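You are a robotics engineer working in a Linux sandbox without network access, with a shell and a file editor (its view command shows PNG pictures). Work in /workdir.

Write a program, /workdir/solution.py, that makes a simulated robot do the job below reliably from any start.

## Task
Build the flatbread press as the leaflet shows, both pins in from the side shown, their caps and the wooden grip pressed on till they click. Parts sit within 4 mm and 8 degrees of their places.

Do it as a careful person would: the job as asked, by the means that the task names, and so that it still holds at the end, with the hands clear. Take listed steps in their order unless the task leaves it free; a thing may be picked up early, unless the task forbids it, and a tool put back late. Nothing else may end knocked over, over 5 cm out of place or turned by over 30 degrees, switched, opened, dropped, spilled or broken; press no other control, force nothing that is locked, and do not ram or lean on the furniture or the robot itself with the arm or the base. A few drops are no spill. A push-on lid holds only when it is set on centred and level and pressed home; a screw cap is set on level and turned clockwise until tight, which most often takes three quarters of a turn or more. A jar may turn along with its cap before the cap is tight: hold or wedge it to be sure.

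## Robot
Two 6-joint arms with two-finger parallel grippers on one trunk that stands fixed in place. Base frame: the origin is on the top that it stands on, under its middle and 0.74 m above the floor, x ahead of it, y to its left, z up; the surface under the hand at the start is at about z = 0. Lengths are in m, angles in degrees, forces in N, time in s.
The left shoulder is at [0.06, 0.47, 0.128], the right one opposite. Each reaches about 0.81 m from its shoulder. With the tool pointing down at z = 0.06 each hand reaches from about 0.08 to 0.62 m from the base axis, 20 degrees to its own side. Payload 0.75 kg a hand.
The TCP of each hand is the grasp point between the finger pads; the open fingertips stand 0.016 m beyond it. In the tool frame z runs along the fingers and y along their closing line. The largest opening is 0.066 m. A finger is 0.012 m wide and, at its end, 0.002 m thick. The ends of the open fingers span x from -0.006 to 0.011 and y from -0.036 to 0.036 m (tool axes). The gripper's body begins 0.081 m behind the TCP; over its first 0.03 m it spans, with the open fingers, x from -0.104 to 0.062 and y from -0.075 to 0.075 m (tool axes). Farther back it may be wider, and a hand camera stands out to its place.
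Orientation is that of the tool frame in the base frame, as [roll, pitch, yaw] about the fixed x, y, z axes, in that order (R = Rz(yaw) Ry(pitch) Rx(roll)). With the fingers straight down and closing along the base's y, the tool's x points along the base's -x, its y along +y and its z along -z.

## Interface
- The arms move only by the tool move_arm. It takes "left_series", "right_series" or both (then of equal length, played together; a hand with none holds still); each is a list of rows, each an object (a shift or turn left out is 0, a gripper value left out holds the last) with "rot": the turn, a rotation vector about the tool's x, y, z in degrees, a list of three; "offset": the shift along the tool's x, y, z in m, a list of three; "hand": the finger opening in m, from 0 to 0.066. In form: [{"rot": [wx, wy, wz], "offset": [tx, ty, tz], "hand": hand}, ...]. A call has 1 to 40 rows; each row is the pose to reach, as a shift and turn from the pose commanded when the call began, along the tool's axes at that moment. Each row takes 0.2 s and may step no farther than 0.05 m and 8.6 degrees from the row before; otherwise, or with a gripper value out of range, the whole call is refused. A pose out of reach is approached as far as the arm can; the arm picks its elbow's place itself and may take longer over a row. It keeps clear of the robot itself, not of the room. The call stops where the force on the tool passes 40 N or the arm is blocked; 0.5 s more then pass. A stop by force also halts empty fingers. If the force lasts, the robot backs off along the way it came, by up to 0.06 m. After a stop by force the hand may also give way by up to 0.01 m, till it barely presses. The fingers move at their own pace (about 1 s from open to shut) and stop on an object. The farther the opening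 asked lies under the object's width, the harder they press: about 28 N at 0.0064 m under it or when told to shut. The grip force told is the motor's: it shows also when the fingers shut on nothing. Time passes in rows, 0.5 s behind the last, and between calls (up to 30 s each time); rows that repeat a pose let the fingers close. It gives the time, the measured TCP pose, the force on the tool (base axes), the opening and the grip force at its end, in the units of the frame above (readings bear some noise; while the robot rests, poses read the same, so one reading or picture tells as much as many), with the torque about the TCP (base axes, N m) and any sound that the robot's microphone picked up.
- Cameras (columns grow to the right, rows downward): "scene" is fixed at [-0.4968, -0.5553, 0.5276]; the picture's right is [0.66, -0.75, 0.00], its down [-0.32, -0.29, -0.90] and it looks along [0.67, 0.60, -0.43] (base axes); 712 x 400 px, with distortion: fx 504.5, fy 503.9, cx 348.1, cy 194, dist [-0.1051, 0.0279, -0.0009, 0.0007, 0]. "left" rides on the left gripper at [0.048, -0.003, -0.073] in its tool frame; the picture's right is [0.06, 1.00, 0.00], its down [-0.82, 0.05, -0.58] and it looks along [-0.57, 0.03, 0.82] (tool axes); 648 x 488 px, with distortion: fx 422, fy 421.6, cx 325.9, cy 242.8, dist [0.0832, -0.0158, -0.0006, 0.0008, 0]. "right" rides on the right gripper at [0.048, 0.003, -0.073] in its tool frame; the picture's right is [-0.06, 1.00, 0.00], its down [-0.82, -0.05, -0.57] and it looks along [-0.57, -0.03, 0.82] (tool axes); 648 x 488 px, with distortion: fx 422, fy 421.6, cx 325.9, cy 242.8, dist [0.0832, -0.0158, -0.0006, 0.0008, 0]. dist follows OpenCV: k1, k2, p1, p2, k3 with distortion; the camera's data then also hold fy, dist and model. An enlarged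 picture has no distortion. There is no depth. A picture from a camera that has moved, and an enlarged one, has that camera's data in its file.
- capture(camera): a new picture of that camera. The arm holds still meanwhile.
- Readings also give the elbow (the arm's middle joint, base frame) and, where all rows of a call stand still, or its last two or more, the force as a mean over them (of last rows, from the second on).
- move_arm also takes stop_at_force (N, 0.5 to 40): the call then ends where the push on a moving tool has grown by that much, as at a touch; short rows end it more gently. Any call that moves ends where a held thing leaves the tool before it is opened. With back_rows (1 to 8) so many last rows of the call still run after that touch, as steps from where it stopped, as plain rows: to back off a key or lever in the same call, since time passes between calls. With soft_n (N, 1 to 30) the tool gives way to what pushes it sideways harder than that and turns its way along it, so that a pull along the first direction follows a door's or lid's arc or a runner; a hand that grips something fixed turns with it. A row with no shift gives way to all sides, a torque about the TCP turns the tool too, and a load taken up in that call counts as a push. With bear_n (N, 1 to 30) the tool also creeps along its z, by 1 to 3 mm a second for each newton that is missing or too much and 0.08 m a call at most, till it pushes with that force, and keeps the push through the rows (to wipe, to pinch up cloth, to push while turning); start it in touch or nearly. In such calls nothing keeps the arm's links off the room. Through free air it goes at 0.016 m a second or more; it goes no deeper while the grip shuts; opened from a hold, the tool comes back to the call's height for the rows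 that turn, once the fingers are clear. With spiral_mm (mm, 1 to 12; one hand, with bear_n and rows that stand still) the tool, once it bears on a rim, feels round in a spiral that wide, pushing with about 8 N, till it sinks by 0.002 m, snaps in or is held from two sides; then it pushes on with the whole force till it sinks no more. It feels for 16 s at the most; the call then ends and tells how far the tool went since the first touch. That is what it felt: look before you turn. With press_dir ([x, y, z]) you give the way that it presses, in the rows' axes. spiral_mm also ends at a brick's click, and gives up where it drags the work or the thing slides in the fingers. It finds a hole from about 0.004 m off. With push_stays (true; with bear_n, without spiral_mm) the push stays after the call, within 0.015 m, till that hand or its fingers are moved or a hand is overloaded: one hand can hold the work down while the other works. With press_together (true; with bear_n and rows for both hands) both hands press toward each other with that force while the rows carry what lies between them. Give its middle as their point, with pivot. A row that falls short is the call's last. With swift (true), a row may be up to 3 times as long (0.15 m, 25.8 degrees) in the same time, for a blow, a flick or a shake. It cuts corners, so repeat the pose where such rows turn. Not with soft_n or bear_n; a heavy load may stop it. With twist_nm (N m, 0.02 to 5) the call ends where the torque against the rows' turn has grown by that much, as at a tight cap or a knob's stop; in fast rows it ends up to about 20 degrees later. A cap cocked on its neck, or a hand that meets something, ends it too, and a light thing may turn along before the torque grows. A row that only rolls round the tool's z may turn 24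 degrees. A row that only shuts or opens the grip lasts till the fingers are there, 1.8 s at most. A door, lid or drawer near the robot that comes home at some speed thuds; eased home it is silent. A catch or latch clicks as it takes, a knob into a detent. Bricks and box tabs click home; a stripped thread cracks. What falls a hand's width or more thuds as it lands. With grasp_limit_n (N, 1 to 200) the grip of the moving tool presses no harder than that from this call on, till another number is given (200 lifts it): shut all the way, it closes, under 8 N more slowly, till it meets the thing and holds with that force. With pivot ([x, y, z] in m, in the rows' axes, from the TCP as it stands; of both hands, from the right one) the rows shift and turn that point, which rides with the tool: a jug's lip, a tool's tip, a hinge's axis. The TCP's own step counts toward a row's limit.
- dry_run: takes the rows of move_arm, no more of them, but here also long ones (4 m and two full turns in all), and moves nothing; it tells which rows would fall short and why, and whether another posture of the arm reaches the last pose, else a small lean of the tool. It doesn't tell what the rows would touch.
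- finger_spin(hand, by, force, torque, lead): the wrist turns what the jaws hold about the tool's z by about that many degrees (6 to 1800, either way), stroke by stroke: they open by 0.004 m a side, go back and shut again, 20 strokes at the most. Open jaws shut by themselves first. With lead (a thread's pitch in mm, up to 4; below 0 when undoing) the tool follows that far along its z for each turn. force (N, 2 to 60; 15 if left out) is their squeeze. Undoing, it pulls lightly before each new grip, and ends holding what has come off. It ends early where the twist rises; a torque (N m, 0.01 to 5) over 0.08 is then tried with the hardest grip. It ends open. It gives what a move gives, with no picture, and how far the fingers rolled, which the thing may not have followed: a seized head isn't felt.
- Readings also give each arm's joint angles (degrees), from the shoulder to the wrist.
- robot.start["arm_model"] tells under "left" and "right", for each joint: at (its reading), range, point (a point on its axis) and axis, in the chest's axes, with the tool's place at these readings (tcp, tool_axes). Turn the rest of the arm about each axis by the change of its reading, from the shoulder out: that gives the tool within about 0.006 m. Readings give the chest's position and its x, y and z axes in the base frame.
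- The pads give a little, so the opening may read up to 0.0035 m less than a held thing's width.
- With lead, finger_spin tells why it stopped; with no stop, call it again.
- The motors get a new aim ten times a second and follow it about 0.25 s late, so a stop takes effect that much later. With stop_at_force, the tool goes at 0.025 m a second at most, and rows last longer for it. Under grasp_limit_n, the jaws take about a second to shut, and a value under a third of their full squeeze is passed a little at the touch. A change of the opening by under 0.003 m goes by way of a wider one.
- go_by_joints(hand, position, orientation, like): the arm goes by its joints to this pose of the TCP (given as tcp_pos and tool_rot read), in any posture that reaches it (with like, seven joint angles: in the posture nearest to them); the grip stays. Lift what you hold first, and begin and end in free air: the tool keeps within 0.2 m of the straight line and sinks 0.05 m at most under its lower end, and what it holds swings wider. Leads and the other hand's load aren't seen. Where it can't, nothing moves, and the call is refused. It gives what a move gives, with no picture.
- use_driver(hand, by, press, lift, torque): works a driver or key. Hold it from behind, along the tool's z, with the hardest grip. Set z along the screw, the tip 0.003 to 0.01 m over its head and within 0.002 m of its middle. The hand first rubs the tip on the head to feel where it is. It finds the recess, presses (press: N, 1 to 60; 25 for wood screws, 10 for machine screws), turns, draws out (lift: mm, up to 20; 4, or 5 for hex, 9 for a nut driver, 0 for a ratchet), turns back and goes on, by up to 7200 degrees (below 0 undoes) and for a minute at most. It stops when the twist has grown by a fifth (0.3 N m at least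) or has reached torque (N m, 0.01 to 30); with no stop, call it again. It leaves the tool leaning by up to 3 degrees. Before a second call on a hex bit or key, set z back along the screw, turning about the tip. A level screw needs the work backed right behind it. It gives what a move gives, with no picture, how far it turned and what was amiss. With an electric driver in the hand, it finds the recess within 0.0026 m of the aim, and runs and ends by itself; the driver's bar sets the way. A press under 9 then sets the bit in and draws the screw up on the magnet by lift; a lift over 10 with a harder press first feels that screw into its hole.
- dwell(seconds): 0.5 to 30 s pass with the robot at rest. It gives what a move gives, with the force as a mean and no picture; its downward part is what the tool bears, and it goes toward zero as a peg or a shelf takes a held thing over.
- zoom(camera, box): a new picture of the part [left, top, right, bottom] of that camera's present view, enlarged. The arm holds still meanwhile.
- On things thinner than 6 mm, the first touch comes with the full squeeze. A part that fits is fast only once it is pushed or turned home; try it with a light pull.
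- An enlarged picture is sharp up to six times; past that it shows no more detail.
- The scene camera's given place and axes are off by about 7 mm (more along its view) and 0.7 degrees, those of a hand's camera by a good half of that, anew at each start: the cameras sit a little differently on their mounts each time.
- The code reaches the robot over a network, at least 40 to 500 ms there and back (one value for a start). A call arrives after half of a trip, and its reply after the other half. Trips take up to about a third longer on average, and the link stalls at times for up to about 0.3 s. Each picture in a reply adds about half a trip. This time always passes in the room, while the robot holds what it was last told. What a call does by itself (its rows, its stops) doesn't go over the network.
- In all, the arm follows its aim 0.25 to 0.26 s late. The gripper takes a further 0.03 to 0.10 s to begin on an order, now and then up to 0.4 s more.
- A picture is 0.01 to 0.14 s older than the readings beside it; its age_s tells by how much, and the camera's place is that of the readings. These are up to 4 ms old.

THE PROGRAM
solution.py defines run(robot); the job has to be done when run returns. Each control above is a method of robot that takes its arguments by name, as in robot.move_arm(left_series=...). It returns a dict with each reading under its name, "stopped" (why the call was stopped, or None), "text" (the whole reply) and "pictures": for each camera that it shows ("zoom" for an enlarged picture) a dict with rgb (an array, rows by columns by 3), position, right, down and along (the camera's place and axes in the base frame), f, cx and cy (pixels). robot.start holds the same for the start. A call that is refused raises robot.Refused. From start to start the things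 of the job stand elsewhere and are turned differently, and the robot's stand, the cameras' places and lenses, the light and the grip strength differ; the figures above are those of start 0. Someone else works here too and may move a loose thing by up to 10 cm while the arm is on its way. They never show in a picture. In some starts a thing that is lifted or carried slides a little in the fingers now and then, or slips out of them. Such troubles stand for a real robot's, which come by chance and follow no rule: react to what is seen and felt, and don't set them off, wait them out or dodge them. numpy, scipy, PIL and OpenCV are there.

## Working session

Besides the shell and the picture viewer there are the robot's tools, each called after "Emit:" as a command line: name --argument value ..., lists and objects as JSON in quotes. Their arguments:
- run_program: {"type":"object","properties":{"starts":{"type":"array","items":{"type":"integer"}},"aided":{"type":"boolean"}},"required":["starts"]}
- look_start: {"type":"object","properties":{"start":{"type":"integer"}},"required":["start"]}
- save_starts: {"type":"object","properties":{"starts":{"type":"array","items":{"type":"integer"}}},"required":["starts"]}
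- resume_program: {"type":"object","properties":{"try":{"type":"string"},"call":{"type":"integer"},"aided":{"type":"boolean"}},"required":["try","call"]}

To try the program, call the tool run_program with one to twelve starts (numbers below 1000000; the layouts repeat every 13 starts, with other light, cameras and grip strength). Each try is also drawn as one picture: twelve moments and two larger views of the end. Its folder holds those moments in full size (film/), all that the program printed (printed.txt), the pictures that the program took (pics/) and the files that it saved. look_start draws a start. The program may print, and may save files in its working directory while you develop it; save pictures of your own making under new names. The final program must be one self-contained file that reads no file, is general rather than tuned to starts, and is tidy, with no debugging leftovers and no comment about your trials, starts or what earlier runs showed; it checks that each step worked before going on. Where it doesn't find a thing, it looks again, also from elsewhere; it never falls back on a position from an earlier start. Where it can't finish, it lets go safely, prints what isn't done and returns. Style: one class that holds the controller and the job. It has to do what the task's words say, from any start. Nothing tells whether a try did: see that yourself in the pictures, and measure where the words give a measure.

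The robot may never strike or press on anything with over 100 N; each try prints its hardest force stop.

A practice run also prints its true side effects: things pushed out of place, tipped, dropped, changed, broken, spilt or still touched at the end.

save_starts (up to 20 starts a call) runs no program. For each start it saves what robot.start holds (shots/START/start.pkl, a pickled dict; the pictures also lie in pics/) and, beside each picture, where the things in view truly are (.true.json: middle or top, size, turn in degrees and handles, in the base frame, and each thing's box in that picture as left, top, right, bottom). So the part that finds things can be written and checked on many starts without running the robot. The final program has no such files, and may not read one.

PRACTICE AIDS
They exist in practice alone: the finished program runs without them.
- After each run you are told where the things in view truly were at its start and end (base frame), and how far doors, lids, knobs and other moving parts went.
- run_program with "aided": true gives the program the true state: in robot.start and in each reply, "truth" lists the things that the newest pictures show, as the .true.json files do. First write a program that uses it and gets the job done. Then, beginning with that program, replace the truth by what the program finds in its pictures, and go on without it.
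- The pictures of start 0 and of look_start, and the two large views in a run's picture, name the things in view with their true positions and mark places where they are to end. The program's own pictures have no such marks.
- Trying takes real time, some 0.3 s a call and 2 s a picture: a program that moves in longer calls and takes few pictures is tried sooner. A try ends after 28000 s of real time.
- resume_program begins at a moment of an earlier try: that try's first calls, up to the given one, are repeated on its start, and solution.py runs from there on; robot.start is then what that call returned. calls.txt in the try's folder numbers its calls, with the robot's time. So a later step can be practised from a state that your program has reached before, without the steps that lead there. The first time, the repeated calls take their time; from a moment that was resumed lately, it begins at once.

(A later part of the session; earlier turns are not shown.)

```bash
cd /workdir && cat src/e_move.py src/f_look.py
```

```text
class PressBuilder:
    """Moves the two arms, keeps track of the parts, and takes the leaflet's steps in their order."""

    def __init__(self, robot):
        self.robot, self.random = robot, np.random.default_rng(0)
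        self.arms = []
        for hand in ("left", "right"):
            chain = make_chain(robot.start, hand)
            mount = inv(chain.tool) @ camera_pose(robot.start["pictures"][hand])
            self.arms.append(Bag(hand=hand, chain=chain, joints=chain.at, aim=chain.at, offsets=np.zeros(6), fix=EYE,
                                 mount=mount, opening=OPEN, load=None, hold=None, bias=EYE, drag=None))
        self.stand = stand_shape([arm.chain for arm in self.arms])
        self.places = {"leaflet": shift(310)}    # till it is seen, the far side of the table is left to the leaflet
        self.floor = 0.07                        # and till the parts are seen, the hands stay over all of them
        self.views, self.table, self.mounted, self.mishaps = [], None, [], 0
        self.homes, self.strayed = {}, {}        # where parts were picked up, and where those that left their places were last
        self.snapped = self.askew = False        # whether the part in hand has clicked on, and whether the last one must be laid anew
        self.read(robot.start)

    # ------------------------------------------------------------ the arms

    def read(self, reply):
        for arm in self.arms:
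            rough = np.array(reply[arm.hand + "_joint angles"])[arm.chain.used] * DEG
            weights = 1 / spread(1, 1)
            J = weights[:, None] * jacobian(arm.chain, rough)
            miss = weights * to_twist(inv(forward(arm.chain, rough)[0]) @ read_pose(reply, arm.hand))
            arm.joints = rough + np.linalg.solve(J.T @ J + np.eye(6) / DEG ** 2, J.T @ miss)
            arm.width, arm.force = reply[arm.hand + "_grip_width"] / MM, np.array(reply[arm.hand + "_contact_force"])
        for sound in re.findall("snap|click|pop", "".join(re.findall("^heard.*", reply["text"], re.M))):
            self.snapped = sound != "pop"
        return reply

    def other(self, arm):
        return self.arms[arm is self.arms[0]]

    def tool(self, arm, joints=None):
        """Where the hand truly is at these joint readings."""
        return forward(arm.chain, (arm.joints if joints is None else joints) + arm.offsets)[0] @ arm.fix

    def solve(self, arm, goals, near=None):
        """Joint readings for true poses of the hand, and the degrees of freedom left there (below 0: out of reach)."""
        goals = np.asarray(goals) @ inv(arm.fix)
        joints, found = solve_joints(arm.chain, goals, first_guess(arm.chain, goals) if near is None else near + arm.offsets)
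        return joints - arm.offsets, np.where(found, freedom(arm.chain, joints - arm.offsets), -99)

    def limbs(self, arm, joints, opening):
        """The shapes of an arm with their poses; the fingers and their load come first."""
        tool, links = forward(arm.chain, joints + arm.offsets)
        tool = tool @ arm.fix
        load = [(kind(arm.load).form, tool @ arm.hold)] if arm.load else []
        return [(finger_shape(round(opening)), tool)] + load + [(GRIPPER, tool)] + [(bone, links[k]) for k, bone in arm.chain.bones]

    def clearance(self, arm, joints, opening=None, slack=0, skip=(), partner=None):
        """Free millimetres round the arm in each posture; with slack, fingers and load may come nearer, most of all to what parts lie on."""
        limbs = self.limbs(arm, np.atleast_2d(joints), arm.width if opening is None else opening)
        points = np.concatenate([apply(T, form.skin) for form, T in limbs], 1)
        tips = np.arange(points.shape[1]) < sum(len(form.skin) for form, _ in limbs[:2 if arm.load else 1])
        if partner is None:
            partner = self.limbs(self.other(arm), self.other(arm).joints, self.other(arm).width)
        things = [("robot", *limb) for limb in [(self.stand, EYE)] + partner]
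        things += [(name, kind(name).form, T) for name, T in self.places.items() if name not in (arm.load, *skip)]
        flat, rooms = points.reshape(-1, 3), []
        for name, free in [("table", flat[:, 2] - self.floor)] + [(name, gap(form, T, flat)) for name, form, T in things]:
            free = free.reshape(points.shape[:2]) / MM
            eased = {"table": 8 * free + 12, "rest": 5 * free + 4}.get(slack and name, free + slack)
            rooms.append(np.where(tips, eased, free).min(1))
        return np.min(rooms, 0)

    def rehearse(self, arm, corners, then=()):
        """Through how many postures, after a way along corners, the robot would take the arm; below 0 if it ends on the way.

        The robot is asked only where the arm folds up close to its own foot.
        """
        way = between(np.array([arm.aim, *corners]))
        way = way[np.unique(np.linspace(1, len(way) - 1, 40 - len(then)).astype(int))]
        path = np.array([*way, *then])
        short = path[:, 2].max() > 130 * DEG and re.search(r"fall short: row (\d+)", self.robot.dry_run(**rows_for(arm, path))["text"])
        return int(short[1]) - 1 - len(way) if short else len(then)

    def send(self, aims, pace=30, rest=0):
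        """Leads the motors' aims along paths of joint angles, given as (arm, path); pace is in mm for each row."""
        tracks = []
        for arm, path in aims:
            path = np.vstack([arm.aim, path])
            poses = forward(arm.chain, path)[0]
            distance, angle = apart(poses[:-1], poses[1:])
            tracks.append((arm, path, np.r_[0, np.cumsum(np.maximum(distance / pace, angle / min(7, pace)) + 1e-9)]))
        count = int(max(marks[-1] for _, _, marks in tracks)) + 1
        shares = np.minimum(np.arange(1, count + rest + 1) / count, 1)
        for chunk in np.array_split(shares, len(shares) // 25 + 1):
            series = {}
            for arm, path, marks in tracks:
                steps = np.array([np.interp(chunk * marks[-1], marks, column) for column in path.T]).T
                series.update(rows_for(arm, steps))
                arm.aim = steps[-1]
            reply = self.read(self.robot.move_arm(**series))
            if reply["stopped"] or "out of reach" in reply["text"]:
                for arm, _ in aims:
                    arm.aim, arm.drag = arm.joints, None
                for arm in self.arms:
                    self.check_load(arm)
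                return False
        return True

    def follow(self, arm, path, pace=30, rest=0):
        """Takes the joints along a path, with the aim led ahead by the joints' play."""
        lead, aims = arm.aim - arm.joints, []
        for before, joints in zip(np.vstack([arm.joints, path]), path):
            lead = np.clip(lead + (joints - before) * PLAY / (0.08 * DEG), -PLAY, PLAY)
            aims.append(joints + lead)
        done, arm.drag = self.send([(arm, np.array(aims))], pace, rest), None
        arm.aim = arm.joints + np.clip(arm.aim - arm.joints, -PLAY, PLAY)
        return done

    def trace(self, arm, poses):
        """The joint path through a row of poses, as far as they are in reach."""
        path = [arm.joints]
        for T in poses:
            joints, free = self.solve(arm, T, path[-1])
            if free < -6:
                break
            path.append(joints)
        return np.array(path[1:])

    def glide(self, arm, goal, pace=15, rest=0):
        """Moves the hand straight toward a pose; tells whether it went all the way."""
        start = self.tool(arm)
        twist = to_twist(inv(start) @ goal)
        count = int(max(apart(start, goal)) / 8) + 1
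        path = self.trace(arm, [start @ from_twist(twist * k / count) for k in range(1, count + 1)])
        return len(path) > 0 and self.follow(arm, path, pace, rest) and len(path) == count

    def inch(self, arm, point, goal):
        """One fine step that brings a point of the hand toward a place.

        Each joint's lead and play are kept as a cloud of guesses, which every step's outcome narrows.
        """
        if arm.drag is None:
            play = PLAY * np.exp(self.random.normal(0.12, 0.25, (500, 6)))
            lead = play * np.clip((arm.aim - arm.joints) / PLAY + self.random.normal(0, 0.4, play.shape), -1, 1)
            arm.drag = Bag(play=play, offset=lead - arm.aim + arm.joints)
        drag, aimed = arm.drag, forward(arm.chain, arm.aim)[0]
        lead, here = drag.offset + arm.aim - arm.joints, apply(self.tool(arm), point)
        per_shift = inv(jacobian(arm.chain, arm.aim))[:, :3] @ aimed[:3, :3].T * MM
        per_turn = (apply(self.tool(arm, arm.joints + 1e-4 * np.eye(6)), [point])[:, 0] - here) / 1e-4 / MM
        step = (goal - here) / MM
        for scatter in (6, 2.5, 1, 0.4):
            steps = step + np.vstack([np.zeros(3), self.random.normal(0, scatter, (300, 3))])
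            turns = yielded(lead[:60] + (steps @ per_shift.T)[:, None], drag.play[:60], 1.6)
            misses = turns.mean(1) @ per_turn - (goal - here) / MM
            step = steps[np.argmin((misses ** 2).sum(1) + 0.4 * turns.var(1) @ (per_turn ** 2).sum(1) + 3e-4 * (steps ** 2).sum(1))]
        before, aim = arm.joints, solve_joints(arm.chain, shift(*step) @ aimed, arm.aim)[0]
        done = self.send([(arm, aim[None])], rest=2)
        surprise = (arm.joints - before - yielded(drag.offset + aim - before, drag.play, 1.6)) / (np.array([3, 3, 7, 5, 7, 5]) * 0.01 * DEG)
        for j, weights in enumerate((1 + surprise.T ** 2 / 6) ** -3.5):
            kept = self.random.choice(len(weights), len(weights), p=weights / weights.sum())
            drag.offset[:, j], drag.play[:, j] = drag.offset[kept, j], drag.play[kept, j]
        drag.offset += self.random.normal(0, 0.025 * DEG, lead.shape)
        drag.play *= np.exp(self.random.normal(0, 0.03, lead.shape))
        return done

    def settle(self, arm, goal, within=1.0, point=np.zeros(3), tries=10):
        """Moves straight to a pose, and corrects till a point of the hand is within so many mm of its place."""
        for attempt in range(tries):
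            distance, angle = apart(self.tool(arm) @ pose(point), goal @ pose(point))
            if attempt < 2 and (distance > 6 or angle > 1.0):
                done = self.glide(arm, goal, rest=2)
            elif distance > within:
                done = self.inch(arm, point, apply(goal, point))
            else:
                return True
            if not done or held_back(arm):
                self.relax(arm)
                break
        return False

    def rise(self, arm, height, pace=20):
        return self.glide(arm, shift(z=height) @ self.tool(arm), pace)

    def set_fingers(self, arm, opening, rest=0):
        arm.opening = min(opening, OPEN)
        self.send([(arm, arm.aim[None])], rest=rest)

    def routes(self, arm, goal):
        """Ways to a posture as rows of corners, from the plainest to ever wider detours."""
        def raised(joints, height):
            lifted, free = self.solve(arm, shift(z=height) @ self.tool(arm, joints), joints)
            return lifted if free > 0 else joints
        yield [goal]
        for first, last in ((50, 0), (0, 50), (50, 50), (110, 50), (50, 110), (120, 120)):
            yield [raised(arm.joints, first), raised(goal, last), goal]
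        yield wide_way(arm.joints, goal)
        for width in np.linspace(5, 35, 60):
            first, last = raised(arm.joints, self.random.uniform(0, 120)), raised(goal, self.random.uniform(0, 120))
            middle = (first + last) / 2 + (self.random.normal(size=6) * (1, 0.6, 0.6, 0.3, 0.5, 2) - (0, 0.5, 0, 0, 0, 0)) * width * DEG
            if freedom(arm.chain, middle) > 0:
                yield [first, middle, last, goal]

    def travel(self, arm, goal, opening=None):
        """Takes the arm to a posture by a way that keeps clear of all that is known."""
        if opening is not None and opening < arm.opening:
            self.set_fingers(arm, opening)
        for _ in range(3):
            need = min(22, self.clearance(arm, [arm.joints, goal]).min()) - 3
            best, room = None, min(need, 6)
            for corners in self.routes(arm, goal):
                free = self.clearance(arm, between(np.array([arm.joints, *corners]), 2.5)).min()
                if free >= room and self.rehearse(arm, corners) == 0:
                    best, room = corners, free
                    if free >= need:
                        break
            if best is None:
                break
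            corners = [b for a, b in zip([arm.joints] + best, best) if np.abs(b - a).max() > 1e-4]
            if all(self.follow(arm, between(np.array([arm.joints, corner]))[1:], 22 if arm.load else 35, rest=2) for corner in corners):
                if opening is not None and opening > arm.opening:
                    self.set_fingers(arm, opening)
                return
            self.rise(arm, 20)
        raise RuntimeError(f"the {arm.hand} arm finds no clear way")

    def reach(self, arm, goal, opening=None):
        joints, free = self.solve(arm, goal)
        if free < 0:
            raise RuntimeError(f"the {arm.hand} hand can't reach where it has to go")
        self.travel(arm, joints, opening)

    def check_load(self, arm):
        if arm.load in MATES and arm.width < kind(arm.load).width - SQUEEZE:
            name, arm.load = arm.load, None
            self.strayed[name] = apply(self.tool(arm) @ arm.hold, np.array(kind(name).middle) * MM) * (1, 1, 0)
            raise RuntimeError(f"the {name} slipped out of the fingers")

    def choose(self, arm, goals, costs, need=20, test=None, **how):
        """Of many poses of the hand, the posture for a cheap one that is in reach and clear; or None."""
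        joints, free = self.solve(arm, goals)
        costs = costs + np.maximum(0, 20 - free) / 10 + np.abs(joints - arm.joints).max(1) / (400 * DEG)
        order = [k for k in np.argsort(costs) if free[k] > 4]
        for first in range(0, len(order), 12):
            batch = order[first:first + 12]
            for k, free_mm in zip(batch, self.clearance(arm, joints[batch], **how)):
                if free_mm >= need and (test is None or test(joints[k])) and self.rehearse(arm, wide_way(arm.aim, joints[k])) == 0:
                    return joints[k]
        return None

    def park(self, arm):
        """Raises the hand and takes it to its own side."""
        x, y, _ = arm.chain.points[0]
        spots = list(product((0.22, 0.16), (0.1, 0, -0.1), (0.2, 0.26)))
        goals = [pose((x + ahead, y - np.sign(y) * inward, z)) @ pointing(-60 * np.sign(y)) for ahead, inward, z in spots]
        posture = self.choose(arm, goals, np.arange(len(goals)) * 0.3, need=30)
        if posture is not None:
            self.travel(arm, posture)

    # ------------------------------------------------------------ looking

    def shoot(self, arm, target=None, span=None):
        """A view from the hand's camera; with a target, enlarged to a span in mm around it."""
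        picture = None
< truncated lines 263-281 >
        posture = self.choose(arm, goals, costs, need=25, test=test, opening=OPEN)
        if posture is not None:
            self.travel(arm, posture, OPEN)
        return posture is not None

    def camera(self, view):
        return self.tool(view.arm, view.joints) @ view.mount

    def figure(self, name):
        """The shape that is looked for: the base with all that is mounted on it, and the rest with its pins."""
        return press_shape(tuple(self.mounted)) if name == "base" and self.mounted else FULL_REST if name == "rest" else kind(name).form

    def hunt(self, view, name, place, turns, radius, loose=spread(1, 0.25), least=0.3, about=None):
        """Seeks a thing near a place in a view, turned about a point of it by any of the angles and shifted by up to a radius in mm.

        Gives the share of its outline that is in sight and that matches, and its pose as seen from the hand and in the room.
        """
        part, form, tool, best = kind(name), self.figure(name), self.tool(view.arm, view.joints), None
        about = np.array(part.middle) * MM if about is None else about
        scale = view.focal[0] * MM / max(apply(inv(tool @ view.mount) @ place, about)[2], 0.05)
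        grain = max(1 / scale, np.clip(part.size / 80, 0.7, 2.5))
        maps, fingers = edge_maps(view, grain * scale), finger_shape(round(view.width))
        view.bodies, screens = [(name, form, None), (view.rig, fingers, 1.5 * MM)], [(fingers, inv(view.mount), 1.5 * MM)]
        ties = [(view.rig, None, tool, loose)]
        tipped = (1, 1, 5, 1, 12, 1) if "pin" in name and name in self.strayed else 1
        for reach in (radius, 4 * grain):
            camera, centre, scored = tool @ view.mount, apply(place, about), []
            for angle in turns:
                guess = pose(centre) @ turn("z", angle) @ pose(-centre) @ place
                edge = outline(form, view, inv(camera) @ guess, screens, 100)
                if edge.share > least:
                    slide, score = best_slide(maps, grain * scale, [edge], reach * scale)
                    moved = onto_level(view, camera, project(view, apply(inv(camera), centre)) + slide, centre[2])[0][0]
                    scored.append((score * edge.share ** 0.3, pose(moved - centre) @ guess))
            starts = []
            for angle in (0, 160, 9, 9):
                starts += [guess for _, guess in sorted(scored, key=lambda entry: -entry[0])
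                           if all(apart(guess, other)[1] > angle for other in starts)][:1]
            for guess in starts:
                fit = fit_poses({view.rig: camera @ inv(view.mount), name: guess}, [view],
                                ties + [(name, None, guess, lying(guess) * tipped)], np.array([4, 2.5, 1.5, 0.8]) * grain)
                seen = inv(fit.poses[view.rig]) @ fit.poses[name]
                share = outline(form, view, inv(view.mount) @ seen, screens).share
                find = Bag(match=match(fit, view, name), share=share, worth=match(fit, view, name) * share ** 0.2,
                           seen=seen, place=self.tool(view.arm, view.joints) @ seen, eye=self.camera(view)[:3, 3])
                if best is None or find.worth > best.worth:
                    best, tool, place = find, fit.poses[view.rig], fit.poses[name]
            if best is None or best.match < 0.35:
                break
        return best

    def seek(self, view, name, place, radius, loose=spread(1, 0.25)):
        """A good find of a thing near a place, however it is turned and, if it has strayed, however it lies; or None."""
        part = kind(name)
        starts = [level(place) @ rest for rest in part.rests] if name in self.strayed else [place]
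        finds = [self.hunt(view, name, start, range(0, 360, 4 if part.size > 80 else 10), radius, loose) for start in starts]
        return max((find for find in finds if find and find.match > part.match and find.share > 0.55),
                   key=lambda find: find.worth, default=None)

    def spot(self, view, name, loose=spread(1, 0.25)):
        """All the finds of a kind of thing in a view, wherever they are, the best first."""
        part = kind(name)
        spots = patches(view, self.camera(view), part)
        if name == "base" and self.mounted:
            spots += patches(view, self.camera(view), kind("plate"))
        finds = [self.seek(view, name, on_table(x, y, 0) @ shift(-part.middle[0]) @ part.rests[0], 6 + part.size / 6, loose)
                 for x, y, _ in spots]
        return sorted(filter(None, finds), key=lambda find: -find.worth)

    def gauge_camera(self, arm, views):
        """Finds how the camera sits on the hand, from the fingers' outlines at several openings."""
        for view in views:
            view.bodies = [("fingers", fingertip_shape(view.width), None)]
        ties = [(arm.hand, None, EYE, spread(0.01, 0.01)), ("fingers", None, EYE, spread(5, 0.25))]
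        best, fingers = 0.88, None
        for depth, aside, ahead in product((0, -6, 6), (0, -4, 4), (0, -3, 3)):
            fit = fit_poses({arm.hand: EYE, "fingers": shift(ahead - 0.7 * depth, aside, depth)}, views, ties, (8, 5, 3, 2, 1))
            if match(fit, views[0], "fingers") > best:
                best, fingers = match(fit, views[0], "fingers"), fit.poses["fingers"]
            if best > 0.95:
                break
        if fingers is not None:
            arm.mount = inv(fingers) @ arm.mount
        return fingers is not None

    def gauge_joints(self, sights):
        """Finds the errors of the joints' readings from sights (view, base as seen from the hand); gives the worst miss."""
        def misses(x):
            for arm, mine in zip(self.arms, x[:24].reshape(2, 12)):
                arm.offsets, arm.fix = mine[:6], from_twist(mine[6:])
            self.places["base"] = base = on_table(x[24], x[25], x[26] / DEG)
            errors = [to_twist(inv(base) @ self.tool(view.arm, view.joints) @ seen) / spread(0.8, 0.3) for view, seen in sights]
            return np.r_[np.ravel(errors), x[:24] / np.tile(np.r_[np.ones(6) * 3 * DEG, spread(1.5, 0.6)], 2)]

        base = self.places["base"]
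        x = least_squares(misses, np.r_[np.zeros(24), base[:2, 3], yaw_of(base) * DEG], loss="soft_l1", f_scale=2, x_scale=0.01).x
        return np.abs(misses(x)[:-24]).reshape(-1, 6).max(1)

    def look_for_base(self, arm, round_):
        """Gauges the hand's camera over the middle of the table, and finds the base from there."""
        side = np.sign(arm.chain.points[0, 1])
        gauged = False
        for x, y, heading in ((0.19, 0.04, -90), (0.2, -0.06, -60), (0.17, 0.14, -120), (0.26, 0.04, -30), (0.1, 0.1, -150)):
            if self.face(arm, (x, y * side, 0), 0.36, ((heading + 25 * round_) * side, -10)):
                views = [self.shoot(arm)]
                if not gauged:
                    self.set_fingers(arm, 24, rest=3)
                    gauged = self.gauge_camera(arm, views + [self.shoot(arm)])
                    views[0].mount = arm.mount
                finds = self.spot(views[0], "base", spread(10, 4)) if gauged else []
                if finds and finds[0].match > 0.78:
                    self.places["base"] = finds[0].place
                    return views[0], finds[0].seen
        raise RuntimeError("the base is not found")

    def calibrate(self):
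        """Looks at the base from many postures of both arms, to learn where the hands truly are."""
        for round_ in range(3):
            sights = []
            for arm in self.arms:
                side = np.sign(arm.chain.points[0, 1])
                sights.append(self.look_for_base(arm, round_))
                for heading, tilt, distance in ((-15, -10, 0.28), (-50, 5, 0.26), (-90, -25, 0.26), (-125, 20, 0.27),
                                                (-165, -10, 0.28), (-75, 20, 0.3), (-140, -10, 0.3), (-35, -10, 0.3)):
                    if sum(view.arm is arm for view, _ in sights) < 6 and self.face(
                            arm, apply(self.places["base"], (0, 0, 0.03)), distance, (heading * side, tilt)):
                        view = self.shoot(arm)
                        self.views.append(view)
                        for find in self.spot(view, "base", spread(8, 3))[:1]:
                            if find.match > 0.78:
                                sights.append((view, find.seen))
                                self.places["base"] = find.place
                self.park(arm)
            misses = self.gauge_joints(sights)
            good = [sight for sight, miss in zip(sights, misses) if miss < 3.5]
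            if all(sum(view.arm is arm for view, _ in good) >= 5 for arm in self.arms):
                self.gauge_joints(good)
                return
        raise RuntimeError("the views of the base don't agree")

    def note(self, name, finds):
        """Takes the first of the finds that no known thing accounts for or stands before as a thing's place."""
        apart_from = self.mounted if name == "base" else ["rest"] if "pin" in name else []
        things = [(self.stand, EYE)] + [(kind(other).form, T) for other, T in self.places.items() if other not in apart_from]
        alike = [T for other, T in self.places.items() if kind(other) is kind(name)]
        for find in finds:
            top = apply(shift(z=4) @ find.place, np.array([kind(name).middle]) * MM)
            if (self.inland(top)[0] > 0 and all(norm(T[:2, 3] - find.place[:2, 3]) > 17 * MM for T in alike)
                    and not any(hidden(form, apply(inv(T), find.eye), apply(inv(T), top))[0] for form, T in things)):
                self.places[name] = find.place
                return

    def inland(self, points):
        """How many mm points lie within the table's edge."""
        return -(points[..., :2] @ self.table[:, :2].T + self.table[:, 2]).max(-1) / MM

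    def stations(self, arm):
        """Points of the table on an arm's side that a search looks at, each with a heading."""
        side = np.sign(arm.chain.points[0, 1])
        return [((x, y * side, 0), heading * side) for x, y, heading in (
            (0.27, 0.19, -20), (0.22, 0.34, -75), (0.04, 0.27, -100), (0.12, 0.16, -90),
            (0.16, 0.27, 20), (0.02, 0.14, -150), (0.33, 0.3, -120), (0.2, 0.02, -90), (0.08, 0.3, -30))]

    def survey(self):
        """Maps the table and the leaflet's stand, and notes the things that it sees on the way."""
        fresh = []
        for arm in self.arms:
            for target, heading in self.stations(arm)[:4]:
                if self.face(arm, target, 0.33, (heading, -10)):
                    fresh.append(self.shoot(arm))
            self.park(arm)
        bare = np.max([bare_table(view, self.camera(view)) for view in self.views + fresh], 0).astype(np.float32)
        self.table = ConvexHull(TABLE_GRID[cv2.morphologyEx(bare, cv2.MORPH_OPEN, np.ones((5, 5))) > 0.5][:, :2]).equations
        self.places["leaflet"], self.views = leaflet_place(bare), []
        for names in (["rest"], ["plate"], ["lever"], ["low cap", "high cap"], ["grip"]):
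            finds = sorted((find for view in fresh for find in self.spot(view, names[0])), key=lambda find: -find.match * find.share)
            for name in names:
                self.note(name, finds)

    def search(self, name):
        """Looks from place after place for a thing whose place isn't known, first round where it was last."""
        spots = [(arm, *station) for arm in self.arms for station in self.stations(arm)[::-1]]
        if name in self.strayed:
            near = self.strayed[name]
            arm = min(self.arms, key=lambda arm: norm(arm.chain.points[0] - near))
            spots.sort(key=lambda spot: (spot[0] is not arm, norm(near - spot[1])))
            spots = [(arm, near, heading * np.sign(arm.chain.points[0, 1])) for heading in (-60, -130, 20)] + spots
        for arm, target, heading in spots:
            if name not in self.places and not arm.load and self.face(arm, target, 0.3, (heading + 11 * self.mishaps, -10)):
                self.note(name, self.spot(self.shoot(arm), name))
        if name not in self.places:
            raise RuntimeError(f"the {name} is not found")

    def find_parts(self):
        """Makes sure that each part has a known place; of the pins, the one that is easier to get at is used first."""
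        self.search("rest")
        if self.floor:
            foot = self.worker("low pin").chain.points[0]
            self.places["rest"] = rest = level(self.places["rest"]) @ kind("rest").rests[0]
            grooves = sorted((rest @ groove for groove in GROOVES), key=lambda T: norm(T[:3, 3] - foot))
            self.places["high pin"], self.places["low pin"] = grooves
        for name in PARTS:
            self.search(name)
        self.floor = 0.0

    def inspect(self, arm, name):
        """Takes a close, whole look at a part, and finds it anew if it has gone; tells whether it is a lever with its hole up."""
        part, bored = kind(name), name.split()[-1] in ("cap", "grip")
        lens = make_view(self.robot.start["pictures"][arm.hand], arm.hand, arm.mount)
        for attempt in range(6):
            place = self.places[name]
            centre = apply(place, np.array(part.middle) * MM)

            def whole(joints):
                camera = inv(self.tool(arm, joints) @ arm.mount)
                screens = [(finger_shape(OPEN), inv(arm.mount), 4 * MM), (self.stand, camera, 0)]
                return ((not bored or attempt > 3 or end_on(part.form, camera @ place) > 0.3)
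                        and outline(part.form, lens, camera @ place, screens, 80).share > (0.97 if attempt < 3 else 0.8))

            across = 90 if part.size > 100 else 0
            heading = min((yaw_of(place) + across + flip + 25 * (attempt % 3) * (-1) ** attempt for flip in (0, 180)),
                          key=lambda h: abs(wrap(h + 70 * np.sign(arm.chain.points[0, 1]))))
            if not self.face(arm, centre, 0.16 + part.size * 0.45 * MM, (heading, 5), whole):
                continue
            view = self.shoot(arm, centre, part.size + 55)
            find = self.seek(view, name, place, 14 + part.size / 8)
            if find is None:
                self.strayed[name] = centre * (1, 1, 0)
                del self.places[name]
                self.search(name)
                continue
            self.places[name] = find.place
            if name == "base":
                self.places.update({other: find.place @ SEATS[other] for other in self.mounted})
            placed = inv(view.mount) @ find.seen
            shown = bored and end_on(part.form, placed) > 0.25
            if shown and not bore_ahead(view, part.form, placed):
                self.places[name] = find.place @ turn("z", 180)
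            if find.share > 0.78 and (shown or not bored or attempt > 3):
                return name == "lever" and hollow(view, placed @ shift(z=8) @ turn("y", -90), 6.4) > 20
        raise RuntimeError(f"the {name} can't be made out")
```

```bash
cd /workdir && cat src/a_geom.py src/b_parts.py
```

```text
"""Builds the flatbread press with two arms, guided by shapes fitted to the camera pictures."""
import re
from functools import lru_cache
from heapq import heappop, heappush
from itertools import accumulate, groupby, product, takewhile
from types import SimpleNamespace as Bag

import cv2
import numpy as np
from scipy.optimize import least_squares
from scipy.spatial import ConvexHull
from scipy.spatial.transform import Rotation

MM = 0.001
DEG = np.pi / 180
EYE = np.eye(4)
inv = np.linalg.inv
norm = np.linalg.norm


# ---------------------------------------------------------------- poses

def pose(position=(0, 0, 0), rotation=np.eye(3)):
    T = np.eye(4)
    T[:3, :3], T[:3, 3] = rotation, position
    return T


def shift(x=0.0, y=0.0, z=0.0):
    """A shift given in millimetres."""
    return pose((x * MM, y * MM, z * MM))


def turn(axis, degrees):
    return from_twist(np.eye(6)[3 + "xyz".index(axis)] * degrees * DEG)


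def on_table(x, y, yaw, z=0.0):
    return pose((x, y, z)) @ turn("z", yaw)


def level(T):
    """The pose on the table that lies under a pose."""
    return on_table(*T[:2, 3], yaw_of(T))


def pointing(heading, tilt=0):
    """The tool with its camera facing the heading and its fingers down, leaning ahead by the tilt."""
    return turn("z", heading) @ turn("y", 180 - tilt)


def apply(T, points):
    return np.asarray(points, float) @ T[..., :3, :3].swapaxes(-1, -2) + (T[:3, 3] if T.ndim == 2 else T[:, None, :3, 3])


def from_twist(v):
    return pose(v[:3], cv2.Rodrigues(np.array(v[3:], float))[0])


def to_twist(T):
    return np.concatenate([T[..., :3, 3], Rotation.from_matrix(T[..., :3, :3]).as_rotvec()], -1)


def apart(A, B):
    """Distance in millimetres and angle in degrees between two poses."""
    twist = to_twist(inv(A) @ B)
    return norm(twist[..., :3], axis=-1) / MM, norm(twist[..., 3:], axis=-1) / DEG


def adjoint(T):
    R = T[:3, :3]
    return np.block([[R, np.cross(T[:3, 3], R.T).T], [np.zeros((3, 3)), R]])


def yaw_of(T):
    return np.arctan2(T[1, 0], T[0, 0]) / DEG


def wrap(degrees):
    return (degrees + 180) % 360 - 180


def unit(v):
    return v / (norm(v, axis=-1, keepdims=True) + 1e-12)


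def spread(mm, degrees):
    """Six standard deviations of a pose, from millimetres and degrees."""
    return np.r_[np.ones(3) * mm * MM, np.ones(3) * degrees * DEG]


# ---------------------------------------------------------------- shapes (given in mm)

def solid(points, rounding=0.0, trust=1.0):
    """A convex body: its planes, and its edges with the normals of the faces beside them."""
    points = np.asarray(points, float) * MM
    hull = ConvexHull(points)
    normals, edges = hull.equations[:, :3], {}
    for i, (corners, neighbours) in enumerate(zip(hull.simplices, hull.neighbors)):
        for k, j in enumerate(neighbours):
            if i < j and normals[i] @ normals[j] < 0.99999:
                a, b = sorted(np.delete(corners, k))
                edges[a, b] = np.r_[points[a], points[b], normals[i], normals[j]]
    first = np.unique(hull.equations.round(5) + 0.0, axis=0, return_index=True)[1]
    return Bag(points=points, planes=hull.equations[first], rounding=rounding * MM, trust=trust,
               edges=np.array([edges[k] for k in sorted(edges)]))


def block(xs, ys, zs, rounding=0.5, trust=1.0):
    return solid(list(product(xs, ys, zs)), rounding, trust)


def lathe(profile, sides, axis="x", trust=1.0):
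    """A round or polygonal body from (place along the axis, radius) pairs."""
    angles = (np.arange(sides) + 0.5) * 2 * np.pi / sides
    points = np.array([(h, r * np.cos(a), r * np.sin(a)) for h, r in profile for a in angles])
    return solid(points if axis == "x" else points[:, [1, 2, 0]], trust=trust)


def rod(a, b, radius):
    u, v = np.linalg.svd([np.subtract(b, a)])[2][1:]
    return solid([end + radius * (u * np.cos(t) + v * np.sin(t)) for end in (a, b) for t in np.arange(10) * np.pi / 5])


def line(points, normal, trust):
    """Edges that lie in a flat face."""
    points = np.asarray(points, float) * MM
    return Bag(edges=np.c_[points[:-1], points[1:], np.tile(normal, (len(points) - 1, 2))], rounding=0.0, trust=trust, planes=None)


def rim(centre, normal, radius, sides=24):
    """The mouth of a level hole."""
    angles = (np.arange(sides + 1) + 0.5)[:, None] * 2 * np.pi / sides
    return line(centre + radius * (np.cos(angles) * np.cross(normal, (0, 0, 1)) + np.sin(angles) * (0, 0, 1)), normal, 0.6)


def shape(*pieces, spacing=0.97):
    """Joins solids and lines into one shape with points strewn along all its edges."""
    rows = []
    for k, piece in enumerate(pieces):
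        for a, b, n1, n2 in piece.edges.reshape(-1, 4, 3):
            count = int(norm(b - a) / (spacing * MM)) + 1
            along = (np.arange(count)[:, None] + 0.5) / count
            rest = np.r_[unit(b - a), n1, n2, piece.rounding, piece.trust, k, piece.planes is None]
            rows.append(np.c_[a + along * (b - a), np.tile(rest, (count, 1))])
    rows = np.vstack(rows)
    n1, n2 = rows[:, 6:9], rows[:, 9:12]
    bend = (n1 * n2).sum(1)
    solids = [(k, piece) for k, piece in enumerate(pieces) if piece.planes is not None]
    skin = np.vstack([piece.points for _, piece in solids] + [rows[:, :3]])
    return Bag(core=rows[:, :3] - rows[:, 12:13] * (n1 + n2) / (1 + bend[:, None]), tangent=rows[:, 3:6], n1=n1, n2=n2,
               rounding=rows[:, 12], trust=rows[:, 13], owner=rows[:, 14], sharp=(bend < 0.8) | (rows[:, 15] > 0),
               solids=solids, skin=skin[np.unique(np.floor(skin / (9 * MM)), axis=0, return_index=True)[1]])


def gap(form, placed, points, far=0.04):
    """How far each point lies outside the placed shape, up to a distance that counts as far."""
    local, result = apply(inv(placed), points), np.full(len(points), far)
    close = np.flatnonzero(((local > form.skin.min(0) - far) & (local < form.skin.max(0) + far)).all(1))
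    for _, piece in form.solids:
        box = np.maximum(piece.points.min(0) - local[close], local[close] - piece.points.max(0)).max(1)
        near = close[box < far]
        result[near] = np.minimum(result[near], np.maximum(
            box[box < far], (local[near] @ piece.planes[:, :3].T + piece.planes[:, 3]).max(1)))
    return result


def hidden(form, eye, points, margin=0.0, owner=None):
    """Which of the points (in the shape's frame) lie behind one of its solids."""
    result = np.zeros(len(points), bool)
    for k, piece in form.solids:
        start = piece.planes[:, :3] @ eye + piece.planes[:, 3] - margin
        slope = (points - eye) @ piece.planes[:, :3].T
        crossing = -start / np.where(np.abs(slope) < 1e-12, 1e-12, slope)
        enter = np.where(slope < 0, crossing, 0).max(1)
        leave = np.where(slope < 0, 1, crossing).min(1)
        result |= (enter < np.minimum(leave, 1)) & (True if owner is None else owner != k)
    return result


# ---------------------------------------------------------------- the parts and the robot (mm)
# Each part's x is its working direction: to the low fork, the lug, the peg, the tip or the bore's mouth.

OPEN, SPARE = 66, 13    # the fingers' widest opening, and how much wider than a part they come down on it
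SQUEEZE = 8.5           # how much narrower than a part's width they may read and still hold it
FORK, CHEEK = 96.8, 19.9
LOW_HOLE, HIGH_HOLE, LUG_HOLE = 34.7, 54.1, 14.7
PEG_ROOT, PEG_END, PIN_TIP = 209.4, 235.4, 62.0


def base_shape():
    pieces = [lathe([(8, 78), (10, 80), (18, 80), (20, 78)], 72, "z", trust=0.6)]
    for end, height in ((1, LOW_HOLE), (-1, HIGH_HOLE)):
        pieces.append(block((end * 70, end * 108), (-15.7, 15.7), (8.5, 18), trust=0.3))
        for side in (1, -1):
            pieces.append(block((end * 85, end * 108.6), (side * 9, side * CHEEK), (8, height + 11.8)))
            pieces.append(rim((end * FORK, side * CHEEK, height), (0, side, 0), 4.5))
    return shape(*pieces)


def plate_shape():
    return shape(lathe([(0, 76), (4.9, 76)], 72, "z"), block((-50.3, 106.8), (-8, 8), (3, 26)),
                 *[rim((FORK, 8 * side, LUG_HOLE), (0, side, 0), 4.5) for side in (1, -1)])


def lever_shape():
    form = shape(block((-10.6, PEG_ROOT), (-8, 8), (-8, 8)),
                 lathe([(PEG_ROOT, 3.7), (PEG_ROOT + 1.4, 5.1), (PEG_END - 1.4, 5.1), (PEG_END, 3.7)], 32),
                 *[rim((0, 8 * side, 0), (0, side, 0), 4.6) for side in (1, -1)])
    form.trust *= np.where((np.abs(form.core[:, 0] - 100 * MM) < 90 * MM), 0.2, 1)    # only its ends tell where it lies lengthwise
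    return form


def pin_shape():
    return shape(lathe([(-8, 8.6), (-6.6, 10), (6.6, 10), (8, 8.6)], 32),
                 lathe([(8, 2.8), (9, 3.8), (PIN_TIP - 1, 3.8), (PIN_TIP, 2.8)], 32))


def rest_shape():
    """The wooden block that holds the pins, and the strap that it is screwed down by; its origin lies between their heads."""
    return shape(block((11.2, 56), (-48.4, 48.4), (-16, 1.8)), block((-10.5, 77), (-11.5, 11.5), (-16, -13), trust=0.5))


def joined(*members):
    """One shape made of several, each given with its pose and with how much its edges count."""
    return shape(*[solid(apply(T, piece.points) / MM, piece.rounding / MM, piece.trust * trust)
                   for form, T, trust in members for _, piece in form.solids], spacing=2)


def socket_shape(half, groove, radius, bore, chamfer):
    """An eight-sided cap or grip: a solid piece and a bored piece with a groove between them."""
    pieces = [lathe([(a, radius - c), (a + c, radius), (b - c, radius), (b, radius - c)], 8)
              for a, b, c in ((-half, groove, chamfer), (groove, half, 0.7))]
    return shape(*pieces, rim((half, 0, 0), (1, 0, 0), bore, 8))


def on_leaflet(across, up):
    """A point of the printed face, from its lower edge's middle; the leaflet's x points to its back."""
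    return up * np.cos(60 * DEG), across, 3 + up * np.sin(60 * DEG)


def leaflet_shape():
    rules = [((-200, up), (200, up)) for up in (94, 181, 268)] + [((0, 8), (0, 94))]
    rules += [((across, 94), (across, 268)) for across in (-100, 0, 100)]
    rules += [((-210, 0), (210, 0), (210, 300), (-210, 300), (-210, 0))]
    stand = [(x, y, z) for y in (-210, 210) for x, z in ((2, 0), (152, 262), (193, 0))]
    normal = (-np.sin(60 * DEG), 0, np.cos(60 * DEG))
    return shape(solid(stand, trust=0.0), *[line([on_leaflet(*p) for p in rule], normal, 1.0) for rule in rules], spacing=9)


def finger_pieces(side, opening):
    """One finger and its knuckle at an opening in millimetres, in the tool's frame."""
    tip = [(x, side * (opening / 2 + y), 16) for x in (-0.9, 9) for y in (-0.1, 1.8)]
    root = [(x, side * (opening / 2 + y), -45) for x in (-23.6, 21) for y in (6.3, 29)]
    knuckle = [(x, side * (opening / 2 + y), z) for y in (9, 45) for x, z in ((19, -33), (28, -45), (28, -70), (3, -70))]
    return solid(tip + root), solid(knuckle, trust=0.0)


@lru_cache(maxsize=None)
def finger_shape(opening):
    return shape(*finger_pieces(1, opening), *finger_pieces(-1, opening), spacing=8)


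def fingertip_shape(opening):
    """The fingers with only the outline of their ends to be looked for in pictures."""
    form = shape(*finger_pieces(1, opening), *finger_pieces(-1, opening))
    form.trust, form.sharp = form.trust * (form.core[:, 2] > -30 * MM), np.zeros_like(form.sharp)
    return form


def stand_shape(chains):
    """The trunk with its mast, and the feet of the arms."""
    feet = [rod((x, y, 0), (x, y, top), radius) for x, y in (chain.points[0, :2] / MM for chain in chains)
            for top, radius in ((15, 114), (80, 74), (150, 56))]
    return shape(rod((0, 0, 0), (0, 0, 42), 52), rod((0, 0, 0), (0, 0, 110), 37), rod((0, 0, 100), (-135, 0, 600), 22),
                 *feet, spacing=50)


GRIPPER = shape(block((-26, 26), (-75, 75), (-100, -70)), block((-104, -48), (-24, 24), (-140, -100)),
                block((38, 62), (-11, 11), (-92, -66)), block((-40, 22), (-24, 24), (-150, -100)),
                block((-22, 22), (-36, 36), (-225, -150)), spacing=14)

# rests: the ways in which the thing can come to lie, on the bare table first; middle: of its bulk; width: between the fingers;
# match: the least share of its outline to be seen; colour: bounds of its tones against the table's; area: of its patch, in mm².
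GREY, WOOD = ((-42, -18, 8), (60, 6, 33)), ((-80, 13, -70), (20, 48, -10))
KINDS = {
    "base": Bag(form=base_shape(), rests=[EYE], middle=(0, 0, 20), size=220, match=0.6, width=39.8,
                colour=((-150, -150, 34), (20, -8, 300)), area=(7000, 45000)),
    "plate": Bag(form=plate_shape(), rests=[EYE, shift(z=20)], middle=(3, 0, 8), size=180, match=0.66, width=16,
                 colour=GREY, area=(8000, 28000)),
    "lever": Bag(form=lever_shape(), rests=[shift(z=8), shift(z=HIGH_HOLE)], middle=(110, 0, 0), size=246, match=0.6, width=16,
                 colour=GREY, area=(1500, 8000)),
    "pin": Bag(form=pin_shape(), middle=(0, 0, 0), size=70, match=0.62, width=20,
               rests=[shift(z=z) @ turn("y", pitch) for z, pitch in ((10.7, 6.5), (16, 0), (11.5, -14), (23, 0), (29, 24))],
               colour=((-300, -18, 6), (-35, 10, 33)), area=(120, 900)),
    "cap": Bag(form=socket_shape(9, -2.2, 10.55, 4.45, 0.6), rests=[shift(z=9.75), shift(z=9) @ turn("y", -90)], middle=(0, 0, 0),
               size=25, match=0.7, width=19.5, colour=((-150, 52, -40), (20, 300, 40)), area=(150, 1400)),
    "grip": Bag(form=socket_shape(34, 6.6, 13, 5.75, 1.4), rests=[shift(z=12)], middle=(0, 0, 0), size=68, match=0.7, width=24,
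                colour=WOOD, area=(900, 3600)),
    "rest": Bag(form=rest_shape(), rests=[shift(z=16)], middle=(31, 0, 3), size=92, match=0.6, colour=WOOD, area=(1000, 7000)),
    "leaflet": Bag(form=leaflet_shape()),
}
GROOVES = shift(y=32), shift(y=-32)
FULL_REST = joined((KINDS["rest"].form, EYE, 1), *[(KINDS["pin"].form, groove, 1) for groove in GROOVES])
PARTS = "base", "plate", "low pin", "low cap", "lever", "high pin", "high cap", "grip"


def kind(name):
    return KINDS[name.split()[-1]]


def lying(place):
    """How freely a part that rests like this may lie elsewhere on its support."""
    upright = np.arange(3) == np.abs(place[2, :3]).argmax()
    return spread(np.where(upright, 0.3, 30), np.where(upright, 20, 0.3))


PAD = shift(3.5, 0, 10)    # the middle of the finger pads' ends
BACK = shift(z=-40)        # from a grasp to where the hand waits before it


def fan(point, headings, tilts):
    """Poses of the tool in a part's frame, with the pads round a point of it (mm)."""
    return [shift(*point) @ pointing(heading, tilt) @ inv(PAD) for tilt in tilts for heading in headings]


# Where each part belongs on its mate, and so in the base's frame.
MATES = {"plate": ("base", shift(z=20)), "lever": ("base", shift(-FORK, 0, HIGH_HOLE)),
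         "grip": ("lever", shift(PEG_ROOT + 34) @ turn("z", 180))}
for hinge, hole in (("low", (FORK, 0, LOW_HOLE)), ("high", (-FORK, 0, HIGH_HOLE))):
    MATES[hinge + " pin"] = "base", shift(*hole) @ shift(y=-CHEEK - 8) @ turn("z", 90)
    MATES[hinge + " cap"] = hinge + " pin", shift(PIN_TIP - 0.5) @ turn("z", 180)
SEATS = {"base": EYE}
for part_name in PARTS[1:]:
    SEATS[part_name] = SEATS[MATES[part_name][0]] @ MATES[part_name][1]

# grasps: those with which the part can be mounted, the plainest first; others: those that only serve to move it;
# spins, rolls: how the hand may be turned about the part's axis to take it, and to mount it;
# nose: the point that meets its mate first; tail: the point steered after that; axis: the way it goes in;
# mouth, stop, enough: how far from its seat the two meet, the guiding ends, and it may stick;
# sight: how well it must be lined up; play: how it may lie once it is mounted.
ROLLS, LEANS, SLANTS = (0, 15, -15, 30, -30), (0, -10, 10, 20, -20), (0, 20, -20, 45, -45)
HANDLING = {
    "plate": Bag(grasps=fan((9, 0, 19), [0], LEANS), others=fan((9, 0, 19), [0, 180], SLANTS), spins=(0,), rolls=(0,),
                 nose=(FORK, 0, LUG_HOLE), tail=(FORK, 0, LUG_HOLE), axis=(0, 0, -1), mouth=23.5, stop=2.5, enough=3.5,
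                 sight=(1.5, 0.5, 9), play=spread((2, 2, 0.2), (0.2, 0.2, 2))),
    "lever": Bag(grasps=fan((104, 0, 3.5), [180], LEANS), others=fan((104, 0, 3.5), [0, 180], SLANTS), spins=(0,), rolls=(0,),
                 nose=(0, 0, 0), tail=(0, 0, 0), axis=(0, 0, -1), mouth=20, stop=2.5, enough=3.5,
                 sight=(1.5, 0.5, 9), play=spread((2, 1, 0.3), (0.3, 0.2, 3))),
    "pin": Bag(grasps=fan((-3, 0, -0.7), [0], (10, 5, 0)) + fan((-5.5, 0, 0), [0], (-8, -15)),
               others=fan((-7, 0, 0), [0], [-25]) + fan((0, 0, 10.4), [90, -90], [0]) + fan((-4, 0, 0), [0, 180], SLANTS),
               spins=(0, 14, -14, 24, -24), rolls=ROLLS,
               nose=(PIN_TIP, 0, 0), tail=(0, 0, 0), axis=(1, 0, 0), mouth=54, stop=2.5, enough=7,
               sight=(9, 0.7, 0.7), play=spread((5, 0.4, 0.5), (0.1, 0.5, 0.5))),
    "cap": Bag(grasps=fan((-1, 0, 1), [0], (25, 20, 30, 35, 15, 40, 10)), others=fan((0, 0, 1), [0, 180], SLANTS),
               spins=(0, 45, -45, 90, -90, 135, -135, 180), rolls=ROLLS,
               nose=(9, 0, 0), tail=(5, 0, 0), axis=(1, 0, 0), mouth=9.5, stop=6, enough=8.1,
               sight=(9, 0.6, 0.6), play=spread((3, 0.5, 0.5), (30, 1, 1))),
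    "grip": Bag(grasps=fan((-8, 0, 0), [0], (15, 0, -15, 30, -30)), others=fan((0, 0, 0), [0, 180], SLANTS), spins=(0,), rolls=(0,),
                nose=(34, 0, 0), tail=(0, 0, 0), axis=(1, 0, 0), mouth=26, stop=3.5, enough=7,
                sight=(9, 0.6, 0.6), play=spread((5, 0.5, 0.5), (20, 0.5, 0.5))),
}

# Poses of the nearly shut hand whose fingertips back a pin's head, in the pin's frame.
NARROW = 7
BRACES = [(tip, shift(-8) @ turn("x", roll) @ pointing(heading, tilt) @ pose(-tip))
          for tip, heading, tilts in ((np.array((-0.9, 0, 16)) * MM, 0, (40, 50)), (np.array((9, 0, 16)) * MM, 180, (-25, -35)))
          for roll in ROLLS + (45, -45) for tilt in tilts]


@lru_cache(maxsize=None)
def press_shape(mounted):
    """The base with the mounted parts in their seats."""
    return joined((kind("base").form, EYE, 1), *[(kind(name).form, SEATS[name], 0.2) for name in mounted])


def handling(name):
    return HANDLING[name.split()[-1]]


def grasps_of(name):
    return np.array(handling(name).grasps)


def short_of(name, distance):
    """The shift that leaves a part so many mm short of its seat."""
    return shift(*np.multiply(handling(name).axis, -distance))


def stroke(end, turned, driven):
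    """How the base moves when it is dragged by one fork (end 1: the low one): like a cart with its axle beyond the middle."""
    return shift(-end * 55) @ turn("z", turned) @ shift(end * 55 + driven)
```

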